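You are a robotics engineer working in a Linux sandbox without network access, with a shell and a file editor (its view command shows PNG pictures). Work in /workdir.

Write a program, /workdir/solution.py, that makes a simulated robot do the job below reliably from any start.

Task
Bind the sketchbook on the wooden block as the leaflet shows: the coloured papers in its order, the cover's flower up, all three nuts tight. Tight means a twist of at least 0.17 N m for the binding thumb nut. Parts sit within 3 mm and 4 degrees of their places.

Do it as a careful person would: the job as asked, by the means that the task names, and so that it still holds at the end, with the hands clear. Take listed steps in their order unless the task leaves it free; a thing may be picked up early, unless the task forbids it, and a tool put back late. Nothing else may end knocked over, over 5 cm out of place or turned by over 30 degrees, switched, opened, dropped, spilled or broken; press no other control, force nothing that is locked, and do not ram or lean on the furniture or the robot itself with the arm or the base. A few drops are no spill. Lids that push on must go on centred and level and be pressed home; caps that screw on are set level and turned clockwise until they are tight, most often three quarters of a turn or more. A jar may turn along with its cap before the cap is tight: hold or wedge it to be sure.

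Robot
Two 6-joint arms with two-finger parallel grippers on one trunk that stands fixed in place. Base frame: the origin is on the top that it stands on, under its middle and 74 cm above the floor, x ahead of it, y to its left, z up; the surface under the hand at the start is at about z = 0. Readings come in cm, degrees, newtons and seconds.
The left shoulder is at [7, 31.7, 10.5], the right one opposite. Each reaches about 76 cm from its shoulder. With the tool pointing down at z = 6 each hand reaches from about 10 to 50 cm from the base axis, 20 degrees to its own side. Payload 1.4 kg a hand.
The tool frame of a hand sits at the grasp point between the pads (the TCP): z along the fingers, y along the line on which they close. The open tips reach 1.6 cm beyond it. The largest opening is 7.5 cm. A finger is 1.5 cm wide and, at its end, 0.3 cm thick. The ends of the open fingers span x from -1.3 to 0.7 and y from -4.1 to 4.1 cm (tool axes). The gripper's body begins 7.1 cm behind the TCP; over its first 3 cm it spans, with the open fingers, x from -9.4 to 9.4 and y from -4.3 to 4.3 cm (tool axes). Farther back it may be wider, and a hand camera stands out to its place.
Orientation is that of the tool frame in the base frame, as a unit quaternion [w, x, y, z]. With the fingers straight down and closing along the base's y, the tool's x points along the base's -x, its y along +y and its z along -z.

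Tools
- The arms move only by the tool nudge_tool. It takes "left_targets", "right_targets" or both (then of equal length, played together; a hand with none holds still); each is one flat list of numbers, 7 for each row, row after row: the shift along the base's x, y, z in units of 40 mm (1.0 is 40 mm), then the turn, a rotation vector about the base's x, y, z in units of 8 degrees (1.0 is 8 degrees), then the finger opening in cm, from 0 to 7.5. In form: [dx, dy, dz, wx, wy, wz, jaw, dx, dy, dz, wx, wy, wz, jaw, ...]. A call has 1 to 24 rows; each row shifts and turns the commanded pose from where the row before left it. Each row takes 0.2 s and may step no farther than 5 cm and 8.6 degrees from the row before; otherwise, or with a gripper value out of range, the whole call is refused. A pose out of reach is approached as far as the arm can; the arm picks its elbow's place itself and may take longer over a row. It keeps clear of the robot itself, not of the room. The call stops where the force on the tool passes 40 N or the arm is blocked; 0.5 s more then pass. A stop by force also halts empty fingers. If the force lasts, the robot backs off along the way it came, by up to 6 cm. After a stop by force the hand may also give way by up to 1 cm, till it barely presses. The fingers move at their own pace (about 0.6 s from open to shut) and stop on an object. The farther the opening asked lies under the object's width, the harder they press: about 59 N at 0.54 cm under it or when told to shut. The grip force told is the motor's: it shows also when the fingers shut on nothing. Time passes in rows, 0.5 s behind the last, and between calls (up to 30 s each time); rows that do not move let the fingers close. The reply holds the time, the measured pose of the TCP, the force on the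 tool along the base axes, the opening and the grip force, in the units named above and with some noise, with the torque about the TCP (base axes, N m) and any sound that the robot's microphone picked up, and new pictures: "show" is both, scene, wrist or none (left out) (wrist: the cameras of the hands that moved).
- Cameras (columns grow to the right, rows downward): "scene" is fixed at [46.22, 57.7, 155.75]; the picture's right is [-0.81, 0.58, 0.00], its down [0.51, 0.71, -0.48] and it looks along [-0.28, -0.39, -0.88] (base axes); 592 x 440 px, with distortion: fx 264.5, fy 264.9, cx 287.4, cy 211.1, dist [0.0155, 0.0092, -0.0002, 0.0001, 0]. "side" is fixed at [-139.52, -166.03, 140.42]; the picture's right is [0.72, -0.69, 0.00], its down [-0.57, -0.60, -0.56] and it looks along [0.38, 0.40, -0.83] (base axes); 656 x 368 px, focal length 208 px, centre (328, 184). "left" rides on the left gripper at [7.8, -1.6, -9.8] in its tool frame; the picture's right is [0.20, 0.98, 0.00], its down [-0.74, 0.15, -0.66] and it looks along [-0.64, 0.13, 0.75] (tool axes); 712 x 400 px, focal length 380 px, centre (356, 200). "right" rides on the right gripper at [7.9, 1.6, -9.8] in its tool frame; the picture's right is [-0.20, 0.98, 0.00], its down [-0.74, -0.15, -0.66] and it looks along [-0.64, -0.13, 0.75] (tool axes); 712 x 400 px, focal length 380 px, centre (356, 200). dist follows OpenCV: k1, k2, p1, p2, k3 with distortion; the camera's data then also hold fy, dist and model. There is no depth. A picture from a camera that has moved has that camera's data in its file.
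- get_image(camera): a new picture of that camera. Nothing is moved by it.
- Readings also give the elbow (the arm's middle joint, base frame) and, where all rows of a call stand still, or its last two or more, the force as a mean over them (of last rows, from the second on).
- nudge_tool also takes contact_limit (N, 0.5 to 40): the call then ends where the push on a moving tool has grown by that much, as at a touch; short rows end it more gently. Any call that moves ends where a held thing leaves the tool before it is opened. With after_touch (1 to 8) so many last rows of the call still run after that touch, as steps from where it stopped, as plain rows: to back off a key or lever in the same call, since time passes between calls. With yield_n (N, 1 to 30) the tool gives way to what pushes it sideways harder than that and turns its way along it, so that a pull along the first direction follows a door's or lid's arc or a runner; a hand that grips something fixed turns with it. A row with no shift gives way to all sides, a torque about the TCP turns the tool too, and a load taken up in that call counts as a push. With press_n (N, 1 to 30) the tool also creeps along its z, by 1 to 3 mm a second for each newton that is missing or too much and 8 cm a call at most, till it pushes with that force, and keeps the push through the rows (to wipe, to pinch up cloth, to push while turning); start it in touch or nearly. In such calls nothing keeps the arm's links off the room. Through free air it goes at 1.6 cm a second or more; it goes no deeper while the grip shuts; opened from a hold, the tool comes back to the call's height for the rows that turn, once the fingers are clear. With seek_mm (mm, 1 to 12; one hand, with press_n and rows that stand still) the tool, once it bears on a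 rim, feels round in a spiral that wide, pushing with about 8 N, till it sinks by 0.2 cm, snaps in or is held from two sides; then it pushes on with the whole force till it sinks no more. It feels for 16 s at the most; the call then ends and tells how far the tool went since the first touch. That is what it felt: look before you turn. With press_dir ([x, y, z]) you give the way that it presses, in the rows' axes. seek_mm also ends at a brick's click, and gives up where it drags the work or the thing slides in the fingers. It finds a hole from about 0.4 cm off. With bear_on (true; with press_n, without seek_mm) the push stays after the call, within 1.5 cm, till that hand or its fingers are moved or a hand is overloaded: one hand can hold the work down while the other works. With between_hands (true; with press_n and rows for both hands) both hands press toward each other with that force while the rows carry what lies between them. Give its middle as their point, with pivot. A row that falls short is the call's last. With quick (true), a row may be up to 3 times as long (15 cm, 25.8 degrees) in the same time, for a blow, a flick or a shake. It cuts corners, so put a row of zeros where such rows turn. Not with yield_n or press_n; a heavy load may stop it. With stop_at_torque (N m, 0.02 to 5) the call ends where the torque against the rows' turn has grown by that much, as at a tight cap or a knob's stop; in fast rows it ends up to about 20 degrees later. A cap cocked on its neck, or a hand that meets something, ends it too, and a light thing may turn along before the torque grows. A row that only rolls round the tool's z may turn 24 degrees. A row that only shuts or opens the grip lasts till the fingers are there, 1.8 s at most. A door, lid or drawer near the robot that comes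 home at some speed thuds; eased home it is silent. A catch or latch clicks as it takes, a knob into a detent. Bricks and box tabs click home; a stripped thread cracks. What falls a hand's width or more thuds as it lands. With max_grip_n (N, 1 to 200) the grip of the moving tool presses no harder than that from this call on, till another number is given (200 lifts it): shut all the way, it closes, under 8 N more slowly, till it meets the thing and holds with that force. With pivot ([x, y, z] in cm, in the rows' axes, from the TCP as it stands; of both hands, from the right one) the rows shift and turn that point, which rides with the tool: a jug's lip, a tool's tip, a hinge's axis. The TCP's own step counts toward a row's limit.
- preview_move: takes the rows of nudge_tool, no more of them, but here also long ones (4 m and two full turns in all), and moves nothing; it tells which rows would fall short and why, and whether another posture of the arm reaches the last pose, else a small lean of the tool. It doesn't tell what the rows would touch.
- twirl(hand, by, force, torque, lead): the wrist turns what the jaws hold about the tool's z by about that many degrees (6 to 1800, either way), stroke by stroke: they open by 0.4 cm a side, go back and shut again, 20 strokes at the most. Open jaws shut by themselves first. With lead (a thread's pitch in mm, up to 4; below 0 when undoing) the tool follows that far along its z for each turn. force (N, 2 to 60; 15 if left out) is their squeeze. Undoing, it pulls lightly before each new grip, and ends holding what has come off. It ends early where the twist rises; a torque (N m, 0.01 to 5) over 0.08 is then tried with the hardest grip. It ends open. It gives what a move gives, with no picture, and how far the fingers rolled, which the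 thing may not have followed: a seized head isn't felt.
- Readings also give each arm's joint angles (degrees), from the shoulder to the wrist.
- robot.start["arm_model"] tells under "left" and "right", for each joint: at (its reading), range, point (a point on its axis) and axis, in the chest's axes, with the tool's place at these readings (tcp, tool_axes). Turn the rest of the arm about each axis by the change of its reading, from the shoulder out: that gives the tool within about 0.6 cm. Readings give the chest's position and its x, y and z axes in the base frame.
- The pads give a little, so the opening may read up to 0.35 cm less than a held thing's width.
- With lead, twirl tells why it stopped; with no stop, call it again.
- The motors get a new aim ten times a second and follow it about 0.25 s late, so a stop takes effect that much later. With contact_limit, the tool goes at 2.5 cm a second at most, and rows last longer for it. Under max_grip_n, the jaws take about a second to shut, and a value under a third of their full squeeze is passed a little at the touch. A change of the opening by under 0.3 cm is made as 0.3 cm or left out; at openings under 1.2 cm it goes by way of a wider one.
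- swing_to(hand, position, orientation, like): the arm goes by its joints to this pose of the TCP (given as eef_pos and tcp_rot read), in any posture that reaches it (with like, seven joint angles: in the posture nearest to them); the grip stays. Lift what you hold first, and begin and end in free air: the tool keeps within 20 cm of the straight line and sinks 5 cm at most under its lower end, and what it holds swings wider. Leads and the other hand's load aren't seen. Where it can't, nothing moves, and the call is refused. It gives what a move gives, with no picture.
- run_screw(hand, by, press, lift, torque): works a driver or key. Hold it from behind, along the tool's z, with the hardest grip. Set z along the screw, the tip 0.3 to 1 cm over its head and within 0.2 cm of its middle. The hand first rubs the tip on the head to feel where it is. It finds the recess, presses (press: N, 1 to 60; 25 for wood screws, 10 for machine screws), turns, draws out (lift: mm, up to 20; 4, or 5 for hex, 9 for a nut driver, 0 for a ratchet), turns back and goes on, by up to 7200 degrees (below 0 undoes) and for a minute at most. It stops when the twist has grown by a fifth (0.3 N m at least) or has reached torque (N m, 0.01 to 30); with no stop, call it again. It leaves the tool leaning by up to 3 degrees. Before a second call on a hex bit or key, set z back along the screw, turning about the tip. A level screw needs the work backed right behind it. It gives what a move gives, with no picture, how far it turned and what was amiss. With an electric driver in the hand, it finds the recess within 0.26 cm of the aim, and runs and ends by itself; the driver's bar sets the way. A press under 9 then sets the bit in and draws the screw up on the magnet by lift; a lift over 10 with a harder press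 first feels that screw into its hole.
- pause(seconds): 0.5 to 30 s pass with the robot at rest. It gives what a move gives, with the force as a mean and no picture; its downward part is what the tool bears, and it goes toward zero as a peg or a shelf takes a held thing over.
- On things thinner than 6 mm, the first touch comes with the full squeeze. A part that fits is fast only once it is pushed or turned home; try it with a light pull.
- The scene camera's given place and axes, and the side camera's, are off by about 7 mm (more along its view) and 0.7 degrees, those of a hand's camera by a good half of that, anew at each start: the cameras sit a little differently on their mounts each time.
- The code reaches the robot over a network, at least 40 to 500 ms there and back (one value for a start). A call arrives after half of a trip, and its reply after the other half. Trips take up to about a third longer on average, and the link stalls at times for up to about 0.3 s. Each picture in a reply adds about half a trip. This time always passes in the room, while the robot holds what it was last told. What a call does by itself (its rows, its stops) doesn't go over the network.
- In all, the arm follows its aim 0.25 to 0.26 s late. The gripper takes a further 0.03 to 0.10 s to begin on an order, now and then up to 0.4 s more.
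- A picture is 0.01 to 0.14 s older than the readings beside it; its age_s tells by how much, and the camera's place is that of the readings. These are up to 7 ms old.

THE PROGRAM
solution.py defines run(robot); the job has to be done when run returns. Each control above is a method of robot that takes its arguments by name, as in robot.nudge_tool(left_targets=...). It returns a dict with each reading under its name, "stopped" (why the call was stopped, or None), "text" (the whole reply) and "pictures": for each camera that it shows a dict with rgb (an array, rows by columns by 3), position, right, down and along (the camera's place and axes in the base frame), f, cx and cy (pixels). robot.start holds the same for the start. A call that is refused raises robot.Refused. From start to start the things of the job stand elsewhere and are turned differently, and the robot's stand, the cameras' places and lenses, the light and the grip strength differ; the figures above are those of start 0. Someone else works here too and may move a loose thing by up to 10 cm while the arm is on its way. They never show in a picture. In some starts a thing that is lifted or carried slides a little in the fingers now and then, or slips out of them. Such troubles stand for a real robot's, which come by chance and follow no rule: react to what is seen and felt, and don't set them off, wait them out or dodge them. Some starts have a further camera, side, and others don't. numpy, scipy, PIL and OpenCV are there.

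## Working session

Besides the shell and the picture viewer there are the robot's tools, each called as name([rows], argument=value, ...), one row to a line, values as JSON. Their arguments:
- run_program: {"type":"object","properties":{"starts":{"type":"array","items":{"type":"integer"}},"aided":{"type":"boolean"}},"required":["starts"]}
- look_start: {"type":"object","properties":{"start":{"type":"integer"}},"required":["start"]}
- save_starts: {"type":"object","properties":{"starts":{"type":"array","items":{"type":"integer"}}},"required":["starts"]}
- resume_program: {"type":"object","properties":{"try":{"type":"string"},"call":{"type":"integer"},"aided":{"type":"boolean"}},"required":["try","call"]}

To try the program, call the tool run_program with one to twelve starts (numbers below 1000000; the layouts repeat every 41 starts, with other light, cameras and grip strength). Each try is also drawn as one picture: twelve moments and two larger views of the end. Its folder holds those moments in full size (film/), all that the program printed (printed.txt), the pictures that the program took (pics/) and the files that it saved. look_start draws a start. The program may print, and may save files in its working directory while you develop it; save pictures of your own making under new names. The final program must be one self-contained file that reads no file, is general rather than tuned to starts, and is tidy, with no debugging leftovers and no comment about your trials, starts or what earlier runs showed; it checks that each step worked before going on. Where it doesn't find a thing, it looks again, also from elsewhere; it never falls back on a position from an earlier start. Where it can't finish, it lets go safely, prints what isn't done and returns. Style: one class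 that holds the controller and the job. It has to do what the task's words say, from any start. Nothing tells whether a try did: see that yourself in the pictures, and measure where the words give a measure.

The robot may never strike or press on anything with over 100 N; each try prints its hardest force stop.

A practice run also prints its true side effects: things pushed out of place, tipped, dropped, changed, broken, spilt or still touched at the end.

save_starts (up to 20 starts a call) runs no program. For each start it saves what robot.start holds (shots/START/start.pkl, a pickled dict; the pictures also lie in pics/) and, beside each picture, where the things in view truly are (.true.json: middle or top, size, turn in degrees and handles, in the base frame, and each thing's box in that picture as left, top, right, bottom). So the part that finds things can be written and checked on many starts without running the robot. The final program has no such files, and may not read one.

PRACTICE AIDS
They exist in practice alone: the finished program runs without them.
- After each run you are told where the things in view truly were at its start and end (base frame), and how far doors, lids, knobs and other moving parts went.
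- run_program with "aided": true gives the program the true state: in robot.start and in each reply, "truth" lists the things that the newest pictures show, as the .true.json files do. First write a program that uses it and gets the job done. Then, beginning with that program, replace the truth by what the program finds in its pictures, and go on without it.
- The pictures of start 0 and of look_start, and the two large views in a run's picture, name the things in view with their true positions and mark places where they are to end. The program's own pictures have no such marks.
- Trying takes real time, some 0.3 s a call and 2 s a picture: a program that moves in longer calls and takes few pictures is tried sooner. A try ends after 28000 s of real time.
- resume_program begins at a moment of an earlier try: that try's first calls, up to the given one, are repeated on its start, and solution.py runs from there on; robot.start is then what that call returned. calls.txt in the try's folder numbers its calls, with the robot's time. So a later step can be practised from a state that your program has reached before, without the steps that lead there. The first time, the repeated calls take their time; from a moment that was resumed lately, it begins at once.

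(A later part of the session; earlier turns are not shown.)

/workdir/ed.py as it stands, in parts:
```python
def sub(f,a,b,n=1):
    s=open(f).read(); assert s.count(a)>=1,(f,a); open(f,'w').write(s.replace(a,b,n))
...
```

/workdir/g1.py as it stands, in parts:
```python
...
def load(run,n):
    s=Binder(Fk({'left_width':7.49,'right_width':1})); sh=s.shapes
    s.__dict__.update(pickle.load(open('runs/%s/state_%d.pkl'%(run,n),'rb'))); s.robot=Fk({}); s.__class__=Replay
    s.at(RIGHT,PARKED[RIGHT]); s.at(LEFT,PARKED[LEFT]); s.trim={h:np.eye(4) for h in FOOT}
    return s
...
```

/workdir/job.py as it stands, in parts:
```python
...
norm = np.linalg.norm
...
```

```bash
cd /workdir && cat src/d_control.py | sed -n 1,400p
```

```text
class Binder:
    """Drives both arms by sight and does the job."""

    class Failed(Exception):
        """A step could not be done."""

    class Short(Failed):
        """An arm could not follow its rows."""

    def __init__(self, robot):
        self.robot = robot
        self.state = robot.start
        self.opening = {hand: WIDEST for hand in FOOT}
        # Per arm: its foot in the work frame, joint offsets, joint give per N m, and its camera's mount.
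        self.prior = {hand: np.r_[np.add(FOOT[hand], (-38, -36, 0)), np.zeros(9), 0, 0.03, 0.03, 0.7, 0.6, 0.6,
                                  np.zeros(6)] for hand in FOOT}
        self.doubt = {hand: np.r_[5, 5, 0.7, np.array([1.2, 1.2, 3]) * DEG, 0.01, 1.5, 1.5, 4, 3, 3,
                                  0.01, 0.15, 0.15, 0.6, 0.6, 0.8, 0.25, 0.25, 0.5, [0.3 * DEG] * 3] for hand in FOOT}
        self.model = {hand: self.prior[hand].copy() for hand in FOOT}
        self.covariance = {hand: np.diag(self.doubt[hand] ** 2) for hand in FOOT}
        self.trim = {hand: np.eye(4) for hand in FOOT}
        self.sightings = {hand: [] for hand in FOOT}
        self.mounts = {hand: [] for hand in FOOT}
        self.shapes = {"board": board_shape(), "block": BLOCK, "bar": BAR, "strip": STRIP}
        self.shapes.update({name: NUT for name in NUTS})
        self.shapes.update({name: sheet_shape(thickness(name)) for name in ORDER})
        self.slots = {name: slot_pose(*slot) for name, slot in zip(ORDER, SLOTS)}
        self.poses = {"board": np.eye(4), "block": np.eye(4), "strip": STRIP_REST, **self.slots}
        self.held = {}
        self.held_width = {}
        self.last_seen = {}
        self.misses = Counter()
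        self.tumbled = set()
        self.threaded = []
        self.under_sheet = False
        self.random = np.random.default_rng(0)

    # Where the arms are.

    def reading(self, hand):
        """The TCP's pose as the motors tell it, from the arm's foot."""
        w, x, y, z = self.state[hand + "_tcp_rot"]
        return motion(np.r_[np.subtract(self.state[hand + "_eef_pos"], FOOT[hand]),
                            Rotation.from_quat([x, y, z, w]).as_rotvec()])

    @staticmethod
    def picture_pose(picture):
        return axes(picture["right"], picture["down"], picture["along"], picture["position"])

    def joints(self, hand):
        return joints_for(self.reading(hand))

    @staticmethod
    def true_links(model, joints):
        return motion(model[:6]) @ link_frames(joints + model[6:12] + model[12:18] * gravity_torques(joints))

    def true_camera(self, hand, model, joints):
        return self.true_links(model, joints)[..., 6, :, :] @ MOUNT[hand] @ motion(model[18:])

    def tool(self, hand):
        """The TCP's true pose in the work frame."""
        return self.trim[hand] @ self.true_links(self.model[hand], self.joints(hand))[6]

    def solve(self, hand, pose):
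        """The joint readings at which the TCP truly has this pose, or each of these poses."""
        model = self.model[hand]
        joints = true = joints_for(inverse(self.trim[hand] @ motion(model[:6])) @ np.asarray(pose))
        for _ in range(2):
            joints = true - model[6:12] - model[12:18] * gravity_torques(np.nan_to_num(joints))
        return joints

    def calibrate(self, hand):
        """Refits the arm's model to all its sightings of the board and of its own fingers."""
        joints, cameras, weights = (np.array(part) for part in zip(*self.sightings[hand]))

        def misses(model):
            errors = (weights @ gap(self.true_camera(hand, model, joints), cameras)[..., None])[..., 0]
            errors /= (1 + (errors ** 2).sum(1, keepdims=True) / 20) ** 0.25
            return np.concatenate([errors.ravel(), (model - self.prior[hand]) / self.doubt[hand]]
                                  + [weight @ (model[18:] - mount) for mount, weight in self.mounts[hand]])

        result = least_squares(misses, self.model[hand], x_scale=self.doubt[hand], max_nfev=8)
        self.model[hand] = result.x
        self.covariance[hand] = inverse(result.jac.T @ result.jac)

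    # What is where.

    def pose_of(self, name):
        for hand, (held, in_hand) in self.held.items():
            if held == name:
                return self.tool(hand) @ in_hand
        return self.poses[name]

    def scene(self, without=()):
        names = list(self.poses) + [name for name, _ in self.held.values()]
        return [part for name in dict.fromkeys(names) if name not in without
                for part in placed(self.pose_of(name), self.shapes[name])]

    def balls(self, hand, joints, opening, load=None, told=False):
        """Centres and radii of balls that cover an arm and a load: as they truly lie, or as the motors tell it."""
        links = self.true_links(self.model[hand], joints)
        links = shift(*FOOT[hand]) @ link_frames(joints) if told else self.trim[hand] @ links
        on_hand = hand_balls(hand, opening)
        if load:
            on_hand = np.vstack([on_hand, shape_balls(placed(load[1], self.shapes[load[0]]))])
        centres = [carry(links[:, link], [place]) for link, place, _ in ARM_BALLS]
        return (np.concatenate(centres + [carry(links[:, 6], on_hand[:, :3])], 1),
                np.r_[[radius for _, _, radius in ARM_BALLS], on_hand[:, 3]])

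    def clearance(self, hand, joints, opening=None, load=None, without=(), extra=(), facing=None):
        """For rows of joint angles, the least distance of the arm from the things and from the robot itself."""
        opening = self.opening[hand] if opening is None else opening
        facing = self.joints(OTHER[hand]) if facing is None else np.array(facing, float)
        things = self.scene(tuple(without) + ((load[0],) if load else ())) + KEEP_OUT + list(extra)
        return np.minimum(self.room_among(things, hand, joints, opening, load, facing, told=False),
                          self.room_among([], hand, joints, opening, None, facing, told=True) - 0.45)

    def room_among(self, things, hand, joints, opening, load, facing, told):
        centres, radii = self.balls(hand, joints, opening, load, told)
        theirs, their_radii = self.balls(OTHER[hand], facing[None], self.opening[OTHER[hand]], None, told)
        feet = {side: shift(*FOOT[side]) if told else motion(self.model[side][:6]) for side in FOOT}
        things = things + placed(feet[hand] @ shift(*-np.array(FOOT[hand])), MAST)
        things += placed(feet[LEFT], ARM_BASE) + placed(feet[RIGHT], ARM_BASE)
        points = centres.reshape(-1, 3)
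        free = np.minimum(distances(things, points), (cdist(points, theirs[0]) - their_radii).min(1))
        free = (free.reshape(len(joints), -1) - radii)[:, len(FOOT_BALLS):]
        inner, outer = slice(len(FOOT_BALLS + UPPER_BALLS)), slice(len(ARM_BALLS), None)
        own = norm(centres[:, outer, None] - centres[:, None, inner], axis=-1) - radii[outer, None] - radii[inner]
        return np.minimum(free.min(1), own.min((1, 2)))

    # Looking.

    def snap(self, hand):
        """A view from a hand's camera, placed by the arm's model."""
        picture = self.robot.get_image(camera=hand)["pictures"][hand]
        read = shift(*-np.array(FOOT[hand])) @ self.picture_pose(picture) @ inverse(MOUNT[hand])
        view = SimpleNamespace(
            hand=hand, joints=joints_for(read), rgb=picture["rgb"], focal=picture["f"], distances=None,
            centre=np.array([picture["cx"], picture["cy"]]) - 0.5, opening=self.state[hand + "_width"],
            image=cv2.GaussianBlur(picture["rgb"].astype(np.float32), (0, 0), 0.6))
        view.camera = self.trim[hand] @ self.true_camera(hand, self.model[hand], view.joints)
        self.mask_hands(view)
        return view

    def mask_hands(self, view):
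        hand, other = view.hand, OTHER[view.hand]
        covered = np.zeros(view.rgb.shape[:2], np.uint8)
        into = inverse(MOUNT[hand] @ motion(self.model[hand][18:]))
        for hull in hand_hulls(view.opening):
            cv2.fillConvexPoly(covered, cv2.convexHull(np.int32(pixels(view, carry(into, hull)))), 1)
        centres, radii = self.balls(other, self.joints(other)[None], self.opening[other])
        for centre, radius in zip(carry(inverse(view.camera), centres[0]), radii):
            if centre[2] > max(radius, 0.5 * norm(centre)):
                size = (radius + 0.5) * view.focal * norm(centre) / centre[2] ** 2
                cv2.circle(covered, tuple(int(k) for k in pixels(view, centre)), int(size), 1, -1)
        covered[[0, -1]] = covered[:, [0, -1]] = 1
        view.free = 1 - cv2.dilate(covered, np.ones((7, 7), np.uint8))
        view.distances = None

    def sight_fingers(self, view):
        """Finds the camera's mount from the outline of the open fingers."""
        mount = MOUNT[view.hand]
        own = SimpleNamespace(**{**vars(view), "camera": mount, "distances": None,
                                 "free": np.pad(np.ones_like(view.free)[5:-5, 5:-5], 5)})
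        fit = fit_pose([own], finger_edges(view.opening), np.eye(4), np.r_[0.4, 0.3, 0.45, [0.3 * DEG] * 3],
                       pivot=mount[:3, 3], step=0.15, tries=3000)
        if fit.share > 0.88:
            to_camera = np.kron(np.eye(2), mount[:3, :3].T)
            weight = self.weight(to_camera @ fit.information @ to_camera.T, spread(0.03, 0.05))
            self.mounts[view.hand].append((gap(np.eye(4), inverse(mount) @ inverse(fit.pose) @ mount), weight))
            self.model[view.hand][18:] = np.median([seen for seen, _ in self.mounts[view.hand]], 0)
            self.mask_hands(view)

    @staticmethod
    def weight(information, floor):
        """Whitening matrix of a fit's pose, with allowance for model errors."""
        covariance = 9 * inverse(information + np.diag(spread(20, 50) ** -2)) + np.diag(floor ** 2)
        return inverse(np.linalg.cholesky(covariance))

    def locate(self, view):
        """Finds the view's camera from the edges of the board and its things, and learns from it."""
        hand, model = view.hand, self.model[view.hand]
        camera = self.true_camera(hand, model, view.joints)
        nudged = [self.true_camera(hand, model + step, view.joints) for step in np.diag(self.doubt[hand] * 1e-3)]
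        slopes = gap(camera, np.array(nudged)).T / (self.doubt[hand] * 1e-3)
        doubt = 1.5 * slopes @ self.covariance[hand] @ slopes.T + np.diag(spread(0.12, 0.25) ** 2)
        carried = [name for name, _ in self.held.values()]
        fixed = self.scene(carried)
        in_front = [part for name in carried for part in placed(self.pose_of(name), self.shapes[name])]
        view.camera = camera
        vague = np.sqrt(np.trace(doubt[:3, :3]) + 900 * np.trace(doubt[3:, 3:]))
        for widen, tries in ((1, 0), (3, 4000))[int(vague > 0.5):] if vague < 1.5 else ((1, 40000),):
            fit = fit_pose([view], fixed, np.eye(4), widen * doubt, in_front, camera[:3, 3], 0.5, tries,
                           (12, 8, 5, 3, 2) if tries else (6, 4, 3, 2))
            view.located = fit.share > (0.6 if vague < 1.5 else 0.72) and fit.matched > 60
            if view.located:
                break
        if vague < 1 and tries and fit.share < 0.75 and self.follow_board(view, fixed, in_front, fit.share):
            return self.locate(view)
        # A fallen sheet hides many of the edges that are looked for.
        view.located |= vague < 1 and fit.share > 0.45 and fit.matched > 250
        if view.located:
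            view.camera = inverse(fit.pose) @ camera
            kept = [seen for seen in self.sightings[hand] if np.abs(seen[0] - view.joints).max() > 3]
            weight = self.weight(fit.information, spread(0.07, 0.15))
            self.sightings[hand] = kept + [(view.joints, view.camera, weight)]
            self.calibrate(hand)
        self.trim[hand] = view.camera @ inverse(self.true_camera(hand, self.model[hand], view.joints))
        return fit

    def follow_board(self, view, fixed, in_front, share):
        """Where the board has plainly been pushed along the table, moves the arms' feet in its frame."""
        fit = fit_pose([view], fixed, np.eye(4), spread((3, 3, 0.15), (0.2, 0.2, 4)), in_front, (-6, 0, 0), 0.5, 20000,
                       (12, 8, 5, 3, 2))
        if fit.share < max(0.75, share + 0.15) or fit.matched < 200 or close(np.eye(4), fit.pose, 0.5, 1):
            return False
        for hand in FOOT:
            for model in (self.model[hand], self.prior[hand]):
                model[:6] = gap(np.eye(4), inverse(fit.pose) @ motion(model[:6]))
            self.sightings[hand] = [(joints, inverse(fit.pose) @ camera, weight)
                                    for joints, camera, weight in self.sightings[hand]]
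        return True

    def look(self, hand):
        view = self.snap(hand)
        if len(self.mounts[hand]) < 4 and view.opening > WIDEST - 0.2:
            self.sight_fingers(view)
        self.locate(view)
        return view

    def sight(self, views, name, doubt, shape=None, expected=None, tries=0, **options):
        """Fits one thing's pose near where it is expected."""
        fit = partial(fit_pose, views, shape or self.shapes[name], self.pose_of(name) if expected is None else expected,
                      doubt, self.scene([name]), **{"step": 0.25, **options})
        near = fit()
        if not tries:
            return near
        searched = fit(tries=tries)
        return searched if searched.share > near.share + 0.02 else near

    def sight_nut(self, views, name, along, tilt, shape=None, expected=None, **options):
        """Fits a resting nut both ways up, and gives the fit that explains more of the edges."""
        fits = []
        for over in (0, 180):
            pose = (self.poses[name] if expected is None else expected) @ turn(x=over)
            into = np.kron(np.eye(2), pose[:3, :3].T)
            doubt = np.diag(spread(along, (tilt, tilt, 0.01 + 8 * norm(pose[:2, 2]))) ** 2)
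            fits.append(self.sight(views, name, into @ doubt @ into.T, shape, pose, **options))
        return max(fits, key=lambda fit: fit.matched * (2.5 - 1.5 / max(fit.share, 0.1)))

    # Moving.

    @staticmethod
    def targets(hand, steps, opening):
        rows = [np.r_[step[:3] / 4, step[3:] / DEG / 8, opening] for step in steps]
        return {hand + "_targets": np.concatenate(rows).tolist()}

    def meets_itself(self, joints, opening):
        """Asks the robot whether the left arm, coming from above, would meet it in one of these postures."""
        start = self.joints(LEFT)
        corners = [start, *np.where([1, 0, 0, 0, 1, 1], [start, joints[0]], PARKED[LEFT]), joints[0]]
        way = np.vstack([np.linspace(a, b, 5, endpoint=False) for a, b in zip(corners, corners[1:])] + [joints])
        tools = link_frames(way)[:, 6]
        tools[-len(joints):, :2, 3] *= 0.975
        with suppress(self.robot.Refused):
            text = self.robot.preview_move(**self.targets(LEFT, gap(tools[:-1], tools[1:]), opening))["text"]
            short = re.search(r"(\d+) \(row \d+: the arm would meet", text)
            return bool(short) and int(short[1]) >= len(way) - len(joints)
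        return False

    def play(self, hand, steps, **options):
        """Sends rows of shifts and turns; tells whether all of them ran."""
        for first in range(0, len(steps), 24):
            rows = self.targets(hand, steps[first:first + 24], self.opening[hand])
            self.state = self.robot.nudge_tool(**rows, **options)
            if hand in self.held and (self.state[hand + "_width"] < self.held_width[hand] / 2
                                      or "left the tool" in self.state["text"]):
                raise self.lose(hand)
            if self.state["stopped"]:
                if not {"contact_limit", "stop_at_torque"} & set(options):
                    raise self.Failed("the %s arm was stopped: %s" % (hand, self.state["stopped"]))
                return False
            if "out of reach" in self.state["text"]:
                raise self.Short("the %s arm fell short" % hand)
        return True

    def step(self, hand, change, pace=1.5, **options):
        """Moves by a shift and a rotation vector, at pace cm a row."""
        count = int(max(norm(change[:3]) / pace, norm(change[3:]) / DEG / min(4 * pace, 7))) + 1
        return self.play(hand, [change / count] * count, **options)

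    def way_to(self, hand, pose):
        joints = self.solve(hand, pose)
        if np.isnan(joints).any():
            raise self.Failed("a pose is out of reach")
        return gap(self.reading(hand), link_frames(joints)[6])

    def line(self, hand, pose, pace=1.5, within=0.12, corrections=3, **options):
        """Goes straight to a pose, then makes up for the sag until it is within so many cm.

        The joints' friction can feel like a touch, so only a second stop counts as one."""
        moves = stops = 0
        while moves <= corrections and stops < 2:
            rest = self.way_to(hand, pose)
            if moves and norm(rest[:3]) < within and norm(rest[3:]) < 3.5 * within * DEG:
                break
            ran = self.step(hand, rest, pace, **options)
            moves, stops = moves + ran, stops + (not ran)
        return stops < 2

    def route(self, hand, goal, wanted):
        """Corners of a clear path in joint space."""
        start, load, margin = self.joints(hand), self.held.get(hand), wanted
        ends = self.clearance(hand, np.array([start, goal]), load=load) - 0.25

        def clear(a, b):
            count = int(np.abs(b - a).max() / 2.5) + 2
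            along = self.random.permutation(np.linspace(a, b, count))
            for joints in np.array_split(along, count // 6 + 1):
                away = np.abs(joints[:, None] - [start, goal]).max(-1)
                if (self.clearance(hand, joints, load=load) < np.minimum(margin, (ends + away / 12).min(1))).any():
                    return False
            return True

        if clear(start, goal):
            return [start, goal]
        reached = {0: [start], 1: [goal]}
        for attempt in range(600):
            margin = wanted * np.clip(1.5 - attempt / 240, 0.25, 1)
            middle = start + (goal - start) * self.random.uniform(0, 1) + [0, -10, -5, 0, 0, 0]
            via = np.clip(middle + self.random.normal(0, 8 + attempt % 200 / 8, 6), LOWEST + 9, HIGHEST - 9)
            if not supple(via) or self.clearance(hand, via[None], load=load)[0] < margin:
                continue
            sides = [side for side in reached if clear(reached[side][0], via)]
            if len(sides) == 2:
                return [start, via, goal]
            for side in sides:
                for other in reached[1 - side][1:][-3:]:
                    if clear(via, other):
                        return [start, other, via, goal] if side else [start, via, other, goal]
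                reached[side].append(via)
        raise self.Failed("no clear way for the %s arm" % hand)

    def swing(self, hand, goal, pace=3.5):
        """Goes round everything to these joint angles; takes a wider way where the arm falls short."""
        self.trim[hand] = np.eye(4)
        for margin in (2.0, 3.5, 5.0):
            corners, steps = self.route(hand, np.array(goal, float), margin), []
            for a, b in zip(corners, corners[1:]):
                fine = link_frames(np.linspace(a, b, 21))[:, 6]
                moves = gap(fine[:-1], fine[1:])
                count = int(20 * max(norm(moves[:, :3], axis=1).max() / pace,
                                     norm(moves[:, 3:], axis=1).max() / DEG / (2 * pace))) + 1
                tools = link_frames(np.linspace(a, b, count + 1))[:, 6]
                steps += list(gap(tools[:-1], tools[1:]))
            with suppress(self.Short):
                return self.play(hand, steps)
        raise self.Failed("the %s arm did not get to its place" % hand)

    def parked(self, hand):
        return np.abs(self.joints(hand) - PARKED[hand]).max() < 4

    def park(self, hand):
        if not self.parked(hand):
            self.swing(hand, PARKED[hand])

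    def through(self, hand, poses, pace=1.5, **options):
        """Goes through these poses in one go, starting from the first, where the hand is taken to be."""
        joints = self.solve(hand, poses)
        if np.isnan(joints).any():
            raise self.Failed("a pose is out of reach")
        readings, steps = link_frames(joints)[:, 6], []
        for change in gap(readings[:-1], readings[1:]):
            count = int(max(norm(change[:3]) / pace, norm(change[3:]) / DEG / 8.3)) + 1
            steps += [change / count] * count
        return self.play(hand, steps, **options)

    def back_off(self, hand, by, pace=1.5):
        self.step(hand, np.r_[-by * self.tool(hand)[:3, 2], 0, 0, 0], pace)

    def lift(self, hand, by, pace=0.8, **options):
        return self.step(hand, np.array([0, 0, by, 0, 0, 0.0]), pace, **options)

    def travel(self, hand, pose, pace=3.5, within=0.3):
        """Goes round everything to this pose."""
        self.trim[hand] = np.eye(4)
        goal = self.solve(hand, pose)
        if joint_room(goal) < 0:
            raise self.Failed("a pose is out of reach")
        self.swing(hand, goal, pace)
        rest = self.way_to(hand, pose)
        if norm(rest[:3]) > within or norm(rest[3:]) > 3.5 * within * DEG:
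            self.line(hand, pose, within=within)

    def jaws(self, hand, opening, **options):
        """Sets the opening and gives the one that was reached."""
        self.opening[hand] = opening
        with suppress(self.Short):
            self.play(hand, [np.zeros(6)] * 2, **options)
        return self.state[hand + "_width"]
```

```bash
cd /workdir && python3 - <<'E'
import glob,json,numpy as np
for k in range(44):
    T={}
    for f in glob.glob('shots/%d/pics/*.true.json'%k):
        d=json.load(open(f)); d=d['things'] if isinstance(d,dict) else d
        for t in d:
            c=t.get('centre') or t.get('middle')
            if 'nut' in t['name'] or t['name']=='binding block': T[(t['name'],tuple(c))]=t
    B=[np.array(c) for (n,c) in T if 'block' in n]
    if not B: print(k,'no block'); continue
    B=B[0]*[1,1,0]
    print(k,B[:2],[tuple((np.array(c)-B).round(1).tolist()) for (n,c) in T if 'nut' in n])
E
python3 - <<'E'
import cv2,glob,numpy as np,os
ims=[]
for r in ('016_start74','028_start115','030_start115','040_start156','030_start119','040_start160'):
    fs=sorted(glob.glob('/workdir/runs/%s/pics/*_left.png'%r),key=lambda f:int(os.path.basename(f).split('_')[0]))
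    im=cv2.resize(cv2.imread(fs[2]),(475,267),interpolation=cv2.INTER_AREA); cv2.putText(im,r,(5,20),0,.6,(0,0,255),2); ims.append(im)
cv2.imwrite('/workdir/m.png',np.vstack([np.hstack(ims[:3]),np.hstack(ims[3:])]))
E
```

```text
0 [41. 34.] [(-15.8, -2.8, 1.5), (1.0, 13.4, 1.5)]
1 [41. 34.] [(-14.8, 16.6, 1.5)]
2 [41. 34.] [(-11.2, -13.0, 1.5), (-20.8, -5.0, 1.5), (-14.2, -0.2, 1.5)]
3 [41. 34.] []
4 [36. 39.] [(-10.4, 35.5, 1.5), (-15.7, -8.3, 1.5)]
5 [41. 34.] []
6 [41. 34.] [(-21.9, 5.4, 0.8), (-19.8, -30.6, 1.5)]
7 [41. 34.] [(-25.0, 8.6, 0.6), (-15.2, -1.7, 1.5)]
8 [41. 34.] [(-6.8, 14.0, 1.5), (-8.8, 6.3, 1.5)]
9 [41. 34.] [(-20.6, 25.4, 1.5), (-10.4, 11.0, 1.5)]
10 [41. 39.] [(-14.2, 24.3, 1.5)]
11 [41. 34.] [(-13.8, 5.2, 1.5), (-19.4, 1.7, 1.5), (-10.6, -21.3, 1.5)]
12 [41. 34.] [(-21.7, 15.4, 1.1), (3.1, 13.1, 1.5)]
13 [36. 34.] [(-18.2, 28.7, 1.5), (-25.4, 8.3, 0.6), (-11.2, -27.8, 1.5)]
14 [36. 34.] [(-22.3, 10.8, 0.6), (-22.1, -4.6, 0.9)]
15 [41. 34.] [(-13.2, 5.1, 1.5), (-17.2, -1.8, 1.5), (-9.7, -4.3, 1.5)]
16 [41. 34.] [(-13.2, 19.9, 1.5), (-15.3, 15.4, 1.5)]
17 [36. 39.] [(-22.0, 13.5, 0.8), (-11.8, -4.9, 1.5)]
18 [36. 39.] [(-17.7, 5.5, 1.5)]
19 [41. 34.] []
20 [41. 34.] [(-22.0, 21.2, 0.8)]
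21 [41. 34.] [(-13.5, 8.6, 1.5), (-12.6, -2.1, 1.5)]
22 [41. 34.] [(-13.0, -3.5, 1.5)]
23 [36. 39.] [(-15.3, -6.7, 1.5), (-9.7, -35.9, 1.5)]
24 [36. 34.] [(-21.7, 8.5, 1.1), (-10.9, 5.6, 1.5)]
25 [41. 34.] [(-10.1, 5.5, 1.5), (-19.9, 5.8, 1.5), (-14.2, 1.0, 1.5)]
26 [41. 34.] [(-15.9, 21.7, 1.5), (-18.1, 5.7, 1.5)]
27 [41. 34.] []
28 [36. 39.] [(-20.1, 26.3, 1.5), (-18.0, 3.6, 1.5), (-3.7, 12.5, 1.5)]
29 [41. 34.] [(-13.3, 11.5, 1.5)]
30 [41. 39.] [(-19.7, 13.0, 1.5), (-22.3, -5.6, 0.6)]
31 [41. 34.] [(3.7, 15.0, 1.5), (-22.0, -1.4, 0.8), (-3.6, 12.8, 1.5)]
32 [41. 34.] [(-14.0, 7.9, 1.5)]
33 [41. 34.] []
34 [41. 34.] [(-13.2, -4.2, 1.5), (-24.5, -13.4, 0.6), (-10.0, 9.7, 1.5)]
35 [41. 34.] []
36 [41. 34.] []
37 [41. 34.] [(-26.5, 0.2, 0.6), (-12.8, 2.6, 1.5)]
38 [36. 34.] [(5.5, 11.7, 1.5)]
39 [41. 34.] [(-8.1, 8.8, 1.5)]
40 [41. 34.] [(-22.4, 1.4, 0.6)]
41 [41. 34.] [(-15.8, -2.8, 1.5), (1.0, 13.4, 1.5)]
42 [41. 34.] [(-14.8, 16.6, 1.5)]
43 [41. 34.] []
```

View /workdir/m.png

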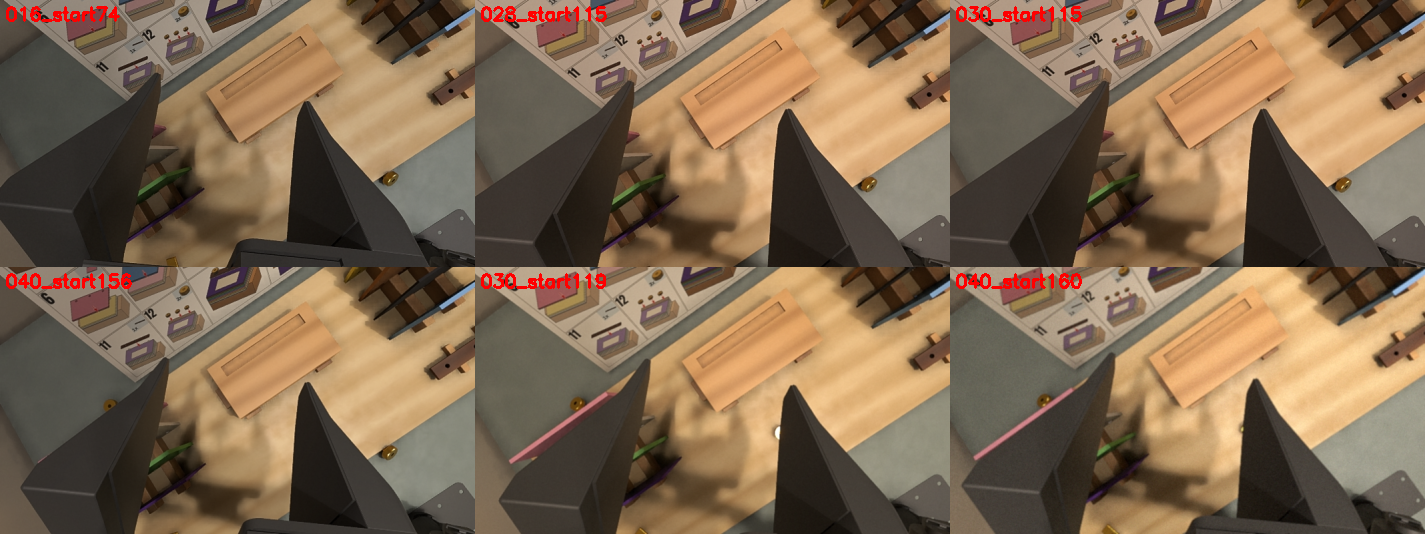

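```bash
cd /workdir && diff <(sed -n '/^def floor_spots/,/^GROUND/p' src_v9/c_world.py) <(sed -n '/^def floor_spots/,/^GROUND/p' src/c_world.py); diff <(sed -n '/def candidates/,/def outlooks/p' src_v9/e_job.py) <(sed -n '/def candidates/,/def outlooks/p' src/e_job.py); for r in 030_start119 030_start115 028_start115; do grep -n "detect\|HELD\|SHOVE\|TROUBLE" runs/$r/dev.log | cut -c1-420; done
```

```text
2,3c2,3
<     """A grid of places on the board and on the table round it."""
<     x, y = (part.ravel() for part in np.meshgrid(np.arange(-32, 13, step), np.arange(-45, 48, step)))
---
>     """A grid of places on the block, on the board and on the table round it."""
>     x, y = (part.ravel() for part in np.meshgrid(np.arange(-32, 9, step), np.arange(-45, 48, step)))
5c5,6
<     return np.c_[x, y, BOARD_TOP * (outside <= 0)][(outside <= 0) | (outside > apart_from_board)]
---
>     z = np.where((np.abs(x) < 4.5) & (np.abs(y) < 9), BLOCK_TOP, BOARD_TOP * (outside <= 0))
>     return np.c_[x, y, z][(outside <= 0) | (outside > apart_from_board)]
8,9c9,10
< def fallen_sheets(place, random, count=300000):
<     """Poses in which a sheet may lie or lean round the place of its fall; many have only tipped over in the rack."""
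---
> def fallen_poses(place, width, random, count=300000):
>     """Poses in which a long part may lie or lean round the place of its fall; many have only tipped over."""
14c15
<     poses[:, 2, 3] = np.abs(poses[:, 2, :2]) @ [SHEET_WIDTH / 2, SHEET_LENGTH / 2] + random.uniform(0, 4.5, count)
---
>     poses[:, 2, 3] = np.abs(poses[:, 2, :2]) @ [width / 2, SHEET_LENGTH / 2] + random.uniform(0, 4.5, count)
28,29c29,32
<     ways = [([shift(0, 0, NUT_HEIGHT / 2)], np.vstack([floor_spots(0.25, 0.8), cover]))]
<     for yaw, out, half in ((0, 15, 40), (90, 40, 15), (180, 15, 40), (270, 40, 15)):
---
>     spots = np.vstack([floor_spots(0.25, 0.8), cover])
>     ways = [([shift(0, 0, NUT_HEIGHT / 2)], spots),
>             ([turn(z=yaw) @ shift(0, 0, NUT_RADIUS) @ turn(y=90) for yaw in range(0, 180, 15)], spots[::2])]
>     for yaw, out, half in ((90, 40, 15), (180, 15, 40), (270, 40, 15)):
4a5
>         spots = spots[distances(KEEP_OUT[1:], spots + [0, 0, 1]) > 1.8]
23c24,25
<             shape, doubt, search, share, points = NUT_FROM_AFAR, spread((0.2, 0.2, 0.1), (8, 8, 0.01)), {}, 0.85, 20
---
>             shape, share, points = NUT_FROM_AFAR, 0.78, 20
>             fit_near = partial(self.sight_nut, along=(0.2, 0.2, 0.1), tilt=8)
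25,26c27,28
<             shape, doubt, search = self.shapes[name], spread(0.5, (5, 5, 3)), {"tries": 1000, "step": 0.5}
<             share, points = 0.75, 60
---
>             shape, share, points = self.shapes[name], 0.75, 60
>             fit_near = partial(self.sight, doubt=spread(0.5, (5, 5, 3)), tries=1000, step=0.5)
31c33
<                 fit = near and self.sight(near, name, doubt, shape, pose, **search)
---
>                 fit = near and fit_near(near, name, shape=shape, expected=pose)
33c35
<                         and (name not in NUTS or min(slant(view, fit.pose) for view in near) < 78)):
---
>                         and (name not in NUTS or max(abs(slant(view, fit.pose) - 90) for view in near) > 12)):
41,42c43,44
<                 level = name in NUTS and fit.pose[2, 2] > np.cos(12 * DEG)
<                 self.poses[missing[0]] = shift(*fit.pose[:3, 3]) if level else fit.pose
---
>                 level = shift(*fit.pose[:3, 3]) @ turn(x=0 if fit.pose[2, 2] > 0 else 180)
>                 self.poses[missing[0]] = level if name in NUTS and abs(fit.pose[2, 2]) > 0.978 else fit.pose
44,53c46,60
<     def detect_sheet(self, name, views):
<         """Searches the views for a sheet that has left its slot and may lean on other things in any way."""
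<         views, scene = [view for view in views if view.located], self.scene()
<         poses = search_anywhere([unexplained(view, scene) for view in views], sheet_shape(0),
<                                 fallen_sheets(self.last_seen[name][:3, 3], self.random))
<         fits = [self.sight(views, name, spread(0.8, 6), expected=pose, tries=2000, step=0.5) for pose in poses]
<         fits.append(self.sight(views, name, spread((0.5, 2, 0.1), (0.3, 1.5, 3)), expected=self.slots[name],
<                                tries=2000, step=0.5))
<         fits = [fit for fit in fits if fit.share > 0.8 and fit.matched > 100
<                 and (distances(scene, carry(fit.pose, sheet_points(1))) < 0).mean() < 0.25]
---
>     def detect_fallen(self, name, views):
>         """Searches the views for a long part that may lean on other things in any way."""
>         scene, width = self.scene(), SHEET_WIDTH if name in ORDER else 2 * LOOSE[name].half
>         frame = [box((0, 0, 0), (width, SHEET_LENGTH - 0.9 * (name == "bar"), 0))]
>         frame += [stroke((0, y, 0), (0, y, POST_TOP)) for y in POSTS if name == "bar"]
>         poses = search_anywhere([unexplained(view, scene) for view in views], frame, 3.5 if name in ORDER else 2,
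>                                 fallen_poses(self.last_seen[name][:3, 3], width, self.random))
>         fits = [self.sight(views, name, spread(0.8, (6, 70 / (width + 1), 6)), expected=pose, tries=2000, step=0.5)
>                 for pose in poses]
>         if name in ORDER:
>             fits.append(self.sight(views, name, spread((0.5, 2, 0.1), (0.3, 1.5, 3)), expected=self.slots[name],
>                                    tries=2000, step=0.5))
>         inside = sheet_points(1) * [width / SHEET_WIDTH, 1, 0]
>         fits = [fit for fit in fits if fit.share > 0.77 and fit.matched > 100
>                 and (distances(scene, carry(fit.pose, inside)) < 0).mean() < 0.25]
55c62,63
<             self.poses[name] = max(fits, key=lambda fit: fit.share * fit.matched).pose
---
>             pose = max(fits, key=lambda fit: fit.share * fit.matched).pose
>             self.poses[name] = pose @ turn(y=180 * (name == "strip" and pose[2, 2] < 0))
26: 25 detect 12 12s [('bar', '[-19.83 29.11 1.32 | 0.13 0.23 106.62]')]  truth [-19.8  29.1   3.5] y17 t0
27: 25 detect 12 4s [('nut 1', '[-12.83 2.61 1.48 | 0.00 0.00 0.00]'), ('nut 2', '[-26.56 0.18 0.54 | 0.00 0.00 0.00]'), ('nut 3', None)] 
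549:537 TROUBLE the nut 1 slipped out of the left hand
556:543 detect 2 1s [('nut 1', '[-9.80 11.49 1.57 | 0.00 0.00 0.00]')]  truth [ 9.9 27.9  0.8] y-68 t25 [-17.   15.2   1.5] y40 t0 [-9.8 11.5  1.5] y-45 t0
773:748 detect 2 1s [('nut 3', '[9.93 27.95 0.85 | -3.05 28.65 0.73]')] 
788:763 detect 2 1s [('nut 3', '[9.89 27.92 0.94 | -0.15 29.14 0.04]')]  truth [ 9.9 27.9  0.8] y-69 t24 [ 2.8  5.1 10.5] y126 t0
798:773 TROUBLE the left arm was stopped: stopped in row 1 (left hand): the force on the tool passed its limit at 40 N (the readings are from after the stop); the commanded pose is now the measured one
858:828 TROUBLE the nut 3 did not slip into its place
26: 25 detect 12 12s [('bar', '[-20.34 30.72 1.37 | 0.35 0.03 74.50]')]  truth [-20.3  30.7   3.5] y-16 t0
27: 25 detect 12 4s [('nut 1', '[-21.75 -7.27 1.07 | 67.80 10.11 -162.87]'), ('nut 2', '[-20.92 -31.11 1.48 | 0.00 0.00 0.00]'), ('nut 3', None)] 
734:718 detect 2 1s [('nut 3', None)] 
737:720 detect 3 1s [('nut 3', None)] 
742:724 detect 5 2s [('nut 3', None)]  truth [10.2 26.7  0.6] y61 t0 [ 2.8  5.1 10.5] y38 t0
751:733 detect 9 3s [('nut 3', '[10.25 26.77 0.56 | 0.00 0.00 0.00]')]  truth [ 2.7 -0.1 10.5] y-58 t0 [ 2.8  5.1 10.5] y38 t0
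26: 25 detect 12 11s [('bar', '[-20.34 30.72 1.38 | 0.30 -0.15 74.62]')]  truth [-20.3  30.7   3.5] y-16 t0
27: 25 detect 12 4s [('nut 1', '[-20.91 -31.11 1.48 | 0.00 0.00 0.00]'), ('nut 2', None), ('nut 3', None)] 
628:602 detect 2 1s [('nut 2', '[10.24 26.74 0.59 | 0.00 0.00 0.00]')]  truth [10.2 26.7  0.6] y61 t0 [ 2.8 -0.1 10.5] y172 t0
753:726 detect 2 1s [('nut 3', None)] 
756:728 detect 3 1s [('nut 3', None)]  truth [ 2.8  5.1 10.5] y-16 t0 [-21.8  -7.3   1. ] y158 t43 [ 2.8 -0.1 10.5] y172 t0
761:732 detect 5 1s [('nut 3', None)] 
770:741 detect 9 2s [('nut 3', None)]  truth [ 2.8  5.1 10.5] y-16 t0 [-21.8  -7.3   1. ] y158 t43 [ 2.8 -0.1 10.5] y172 t0
781:753 detect 14 3s [('nut 3', None)] 
782:753 TROUBLE the nut 3 was not found
788:759 detect 2 1s [('nut 3', None)]  truth [ 2.8  5.1 10.5] y-16 t0 [ 2.8 -0.1 10.5] y172 t0
791:762 detect 3 1s [('nut 3', None)]  truth [ 2.8  5.1 10.5] y-16 t0 [-21.8  -7.3   1. ] y158 t43 [ 2.8 -0.1 10.5] y172 t0
796:766 detect 5 1s [('nut 3', None)] 
805:776 detect 9 3s [('nut 3', None)]  truth [ 2.8  5.1 10.5] y-16 t0
812:783 detect 12 3s [('nut 3', None)] 
813:783 TROUBLE the nut 3 was not found
819:789 detect 2 1s [('nut 3', None)]  truth [ 2.8  5.1 10.5] y-16 t0 [ 2.8 -0.1 10.5] y172 t0
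822:792 detect 3 1s [('nut 3', None)]  truth [ 2.8  5.1 10.5] y-16 t0 [-21.8  -7.3   1. ] y158 t43 [ 2.8 -0.1 10.5] y172 t0
827:796 detect 5 2s [('nut 3', None)] 
836:806 detect 9 2s [('nut 3', None)] 
843:812 detect 12 3s [('nut 3', None)] 
844:812 TROUBLE the nut 3 was not found
850:817 detect 2 1s [('nut 3', '[-21.84 -7.22 1.06 | 68.46 7.71 -163.61]')]  truth [ 2.8  5.1 10.5] y-16 t0 [-21.8  -7.3   1. ] y158 t43 [ 2.8 -0.1 10.5] y172 t0
```

```bash
cd /workdir && python3 - <<'E'
from ed import *
sub(C,"np.meshgrid(np.arange(-32, 9, step), np.arange(-45, 48, step))","np.meshgrid(np.arange(-32, 16, step), np.arange(-45, 48, step))")
sub(C,"for yaw, out, half in ((90, 40, 15), (180, 15, 40), (270, 40, 15)):","for yaw, out, half in ((0, 15, 40), (90, 40, 15), (180, 15, 40), (270, 40, 15)):")
E
sh build.sh; python3 - <<'E'
import glob,re,os,collections,numpy as np
L=collections.defaultdict(list)
for d in sorted(glob.glob('/workdir/runs/0[1-3]*_start*')):
    f=d+'/dev.log'
    if not os.path.exists(f) or int(os.path.basename(d)[:3]) not in (19,22,23,25,28,30): continue
    n=int(d.split('start')[1]); seen=set()
    for l in open(f):
        if ' detect ' in l:
            for name,x,y,z in re.findall(r"\('(nut \d)', '\[(\S+) (\S+) (\S+) ",l):
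                if name not in seen:
                    seen.add(name); p=np.array([x,y,z],float)
                    if all(np.linalg.norm(p-q)>1 for q in L[n%41]): L[n%41].append(p)
for k in range(41): print(k,' '.join('(%.1f %.1f %.1f)'%tuple(p) for p in L[k]))
E
cat devtools.py | head -40; sed -n '/^def unexplained/,/^def /p;/^def edge_score/,/^def /p;/^def apart/,/^def /p;/^def slant/,/^def /p' src/b_vision.py
```

```text
0 (-15.8 -2.8 1.5) (-9.6 -10.0 1.5) (1.0 13.4 1.5)
1 (-14.8 16.6 1.6) (-16.4 -5.7 1.5) (-19.8 -26.8 1.5)
2 (-20.8 -5.0 1.5) (-14.2 -0.2 1.5) (-11.2 -13.0 1.5)
3 (-11.2 -7.3 1.5) (-15.2 -4.0 1.5) (-17.6 -9.9 1.6)
4 (-15.7 -8.3 1.4) (-10.4 35.5 1.5) (-11.3 7.7 1.5)
5 (-18.0 -6.4 1.6) (-20.4 -31.9 1.5) (2.7 13.5 1.5)
6 (-19.8 -30.6 1.5) (-21.9 5.4 0.8) (-1.8 36.2 1.5)
7 (-11.4 -14.4 1.5) (-25.1 8.6 0.6) (-15.2 -1.7 1.5)
8 (-6.8 14.0 1.5) (-8.8 6.3 1.5) (-21.7 -15.2 1.1)
9 (-10.4 11.0 1.5) (-20.6 25.4 1.5) (-21.8 7.8 1.0)
10 (-14.2 24.3 1.6) (-15.2 -8.5 1.5) (-20.4 -7.1 1.4)
11 (-19.4 1.7 1.5) (-10.6 -21.3 1.5) (-13.8 5.2 1.5)
12 (-21.8 15.4 1.1) (-25.7 3.6 0.6) (3.1 13.1 1.5)
13 (-18.2 28.7 1.6) (-25.5 8.3 0.6) (-11.2 -27.8 1.5)
14 (-22.1 -4.6 0.9) (-13.7 8.0 1.5) (-22.2 10.8 0.7)
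15 (-17.2 -1.8 1.5) (-9.7 -4.3 1.5) (-13.2 5.1 1.5)
16 (-15.3 15.4 1.5) (-16.2 -4.0 1.5) (-13.2 19.9 1.5)
17 (-19.3 -4.6 1.5) (-11.8 -4.9 1.5) (-22.0 13.5 0.9)
18 (-11.6 5.2 1.5) (-17.7 5.5 1.5) (-9.3 0.2 1.5)
19 (-11.7 32.3 1.6) (10.2 19.3 1.1) (-13.5 -16.2 1.5)
20 (-22.0 21.2 0.7) (-24.7 -5.0 0.6) (7.9 6.2 1.6)
21 (-12.6 -2.1 1.5) (-25.7 -0.6 0.6) (-13.5 8.6 1.5)
22 (-13.0 -3.5 1.5) (-25.1 0.9 0.5) (6.0 35.4 1.5)
23 (-15.9 0.6 1.5) (-9.8 -35.9 1.5) (-15.3 -6.7 1.5)
24 (-3.7 13.6 1.5) (-10.9 5.6 1.4) (-21.7 8.5 1.1)
25 (-10.2 5.5 1.5) (-19.9 5.8 1.5) (-14.3 1.0 1.5)
26 (-15.9 21.7 1.6) (-10.7 -9.1 1.5) (-18.1 5.7 1.4)
27 (-18.3 1.0 1.5) (-10.1 -32.8 1.5) (-15.5 -13.1 1.5)
28 (-18.0 3.6 1.5) (-3.7 12.5 1.5) (-20.1 26.3 1.5)
29 (-27.9 4.6 0.5) (-13.3 11.5 1.5) (0.4 11.9 1.5)
30 (-10.4 7.7 1.6) (-19.7 13.0 1.6) (-22.3 -5.7 0.4)
31 (-3.6 12.8 1.5) (-22.0 -1.4 0.7) (3.7 15.0 1.5)
32 (-18.1 -8.5 1.5) (-10.6 -14.4 1.5) (-14.0 7.9 1.5)
33 (-21.8 -7.3 1.0) (10.2 26.7 0.6) (9.9 5.6 1.1) (-20.9 -31.1 1.5)
34 (-24.6 -13.4 0.6) (-13.2 -4.2 1.6) (-10.0 9.7 1.5)
35 (-15.3 -3.5 1.5) (-20.6 -34.1 1.5) (-27.1 1.8 0.6)
36 (-27.2 -1.3 0.6) (-18.6 -16.2 1.5) (-0.8 14.6 1.5)
37 (-12.8 2.6 1.5) (-26.6 0.2 0.5) (9.9 27.9 0.8)
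38 (-20.6 -10.7 1.5) (5.5 11.7 1.5) (-13.7 -1.6 1.5)
39 (-8.1 8.8 1.5) (-13.7 -7.4 1.5) (-22.3 2.2 0.5)
40 (-20.2 -17.6 1.5) (-22.4 1.3 0.6) (-15.4 -2.6 1.5)
import job, numpy as np, cv2
from job import *
np.set_printoptions(precision=2,suppress=True,linewidth=170)
def f6(x): return '[%s | %s]'%(' '.join('%.2f'%v for v in x[:3]),' '.join('%.2f'%v for v in x[3:]/DEG))
def overlay(view,shape,pose=np.eye(4),others=(),s=1,step=.4,im=None,mask=True):
    if im is None:
        im=(255*(view.rgb[:,:,::-1]/255.)**.75).astype(np.uint8)
        if mask: im[view.free==0]=im[view.free==0]*[1,.75,.75]+[0,0,0]
        im=cv2.resize(im,None,fx=s,fy=s,interpolation=cv2.INTER_CUBIC)
    P,D=seen_edges(view,shape,pose,list(others),step)
    if len(P):
        u,n,_=edge_geometry(view,pose,P,D,np.zeros(3)); o,w=nearby_edges(view,u,n,2); g=((np.abs(o)<1)&(w>.2)).any(1)
        for p,k in zip(u,g): cv2.circle(im,(int((p[0]+.5)*s),int((p[1]+.5)*s)),1 if s>1 else 1,(0,255,0) if k else (0,0,255),-1)
    return im
class Fake:
    def __init__(s,start): s.start=start; s.pic=None
    def get_image(s,camera): return {'pictures':{camera:s.pic}}
import pickle,glob
def loadview(run,n):
    d=pickle.load(open('/workdir/runs/%s/views/%04d.pkl'%(run,n),'rb')); v=SimpleNamespace(**d['view'])
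    v.rgb=cv2.imread(picfile(run,n))[:,:,::-1].copy()
    v.image=cv2.GaussianBlur(v.rgb.astype(np.float32),(0,0),.6); v.distances=None; v.free=np.unpackbits(d['free']).reshape(400,712); v.poses=d['poses']; v.truth=d['truth']; v.model=d['model']
    return v

import os
def picfile(run,n):
    R='/workdir/runs/%s/'%run; vs=sorted(int(f[:4]) for f in os.listdir(R+'views'))
    ps=sorted((f for f in os.listdir(R+'pics') if f.endswith('png') and not f.startswith('000')),key=lambda f:int(f.split('_')[0]))
    ps=ps[len(ps)-len(vs):] if len(ps)>len(vs) else ps
    return R+'pics/'+ps[vs.index(n)]
def slant(view, pose):
    """The angle between a pose's z axis and the line from it to the camera."""
    eye = carry(inverse(pose), view.camera[:3, 3])
    return np.arccos(eye[2] / norm(eye)) / DEG


def seen_edges(view, shape, pose, others, step, framed=True):
def unexplained(view, shape):
    """A copy of the view whose edges leave out those of the shape."""
    spots, normals, _ = edge_geometry(view, np.eye(4), *seen_edges(view, shape, np.eye(4), [], 0.25), 0)
    known = np.full(view.free.shape, np.nan, np.float32)
    for (column, row), (x, y) in zip(np.round(spots), normals):
        cv2.circle(known, (int(column), int(row)), 3, float(np.arctan2(x, -y)), -1)
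    copy = SimpleNamespace(**{**vars(view), "distances": None})
    edge_distances(copy, known)
    return copy


def edge_cells(view, poses, points, directions):
def edge_score(view, poses, points, directions, width):
    """For each pose, how well the model's points fall on edges that run their way."""
    way, row, column = edge_cells(view, poses, points, directions)
    near = np.maximum(0, 1 - edge_distances(view)[way, row, column] / width)
    return ((near - 0.3) * (view.free[row, column] > 0)).sum(-1)


def about(pivot, x):
def apart(poses, count):
    """The first few of these poses that are at different places."""
    kept = []
    for pose in poses:
        if len(kept) < count and all(norm(pose[:3, 3] - other[:3, 3]) > 1.5 for other in kept):
            kept.append(pose)
    return kept


def fit_pose(views, shape, expected, doubt, others=(), pivot=(0, 0, 0), step=0.4, tries=0,
```

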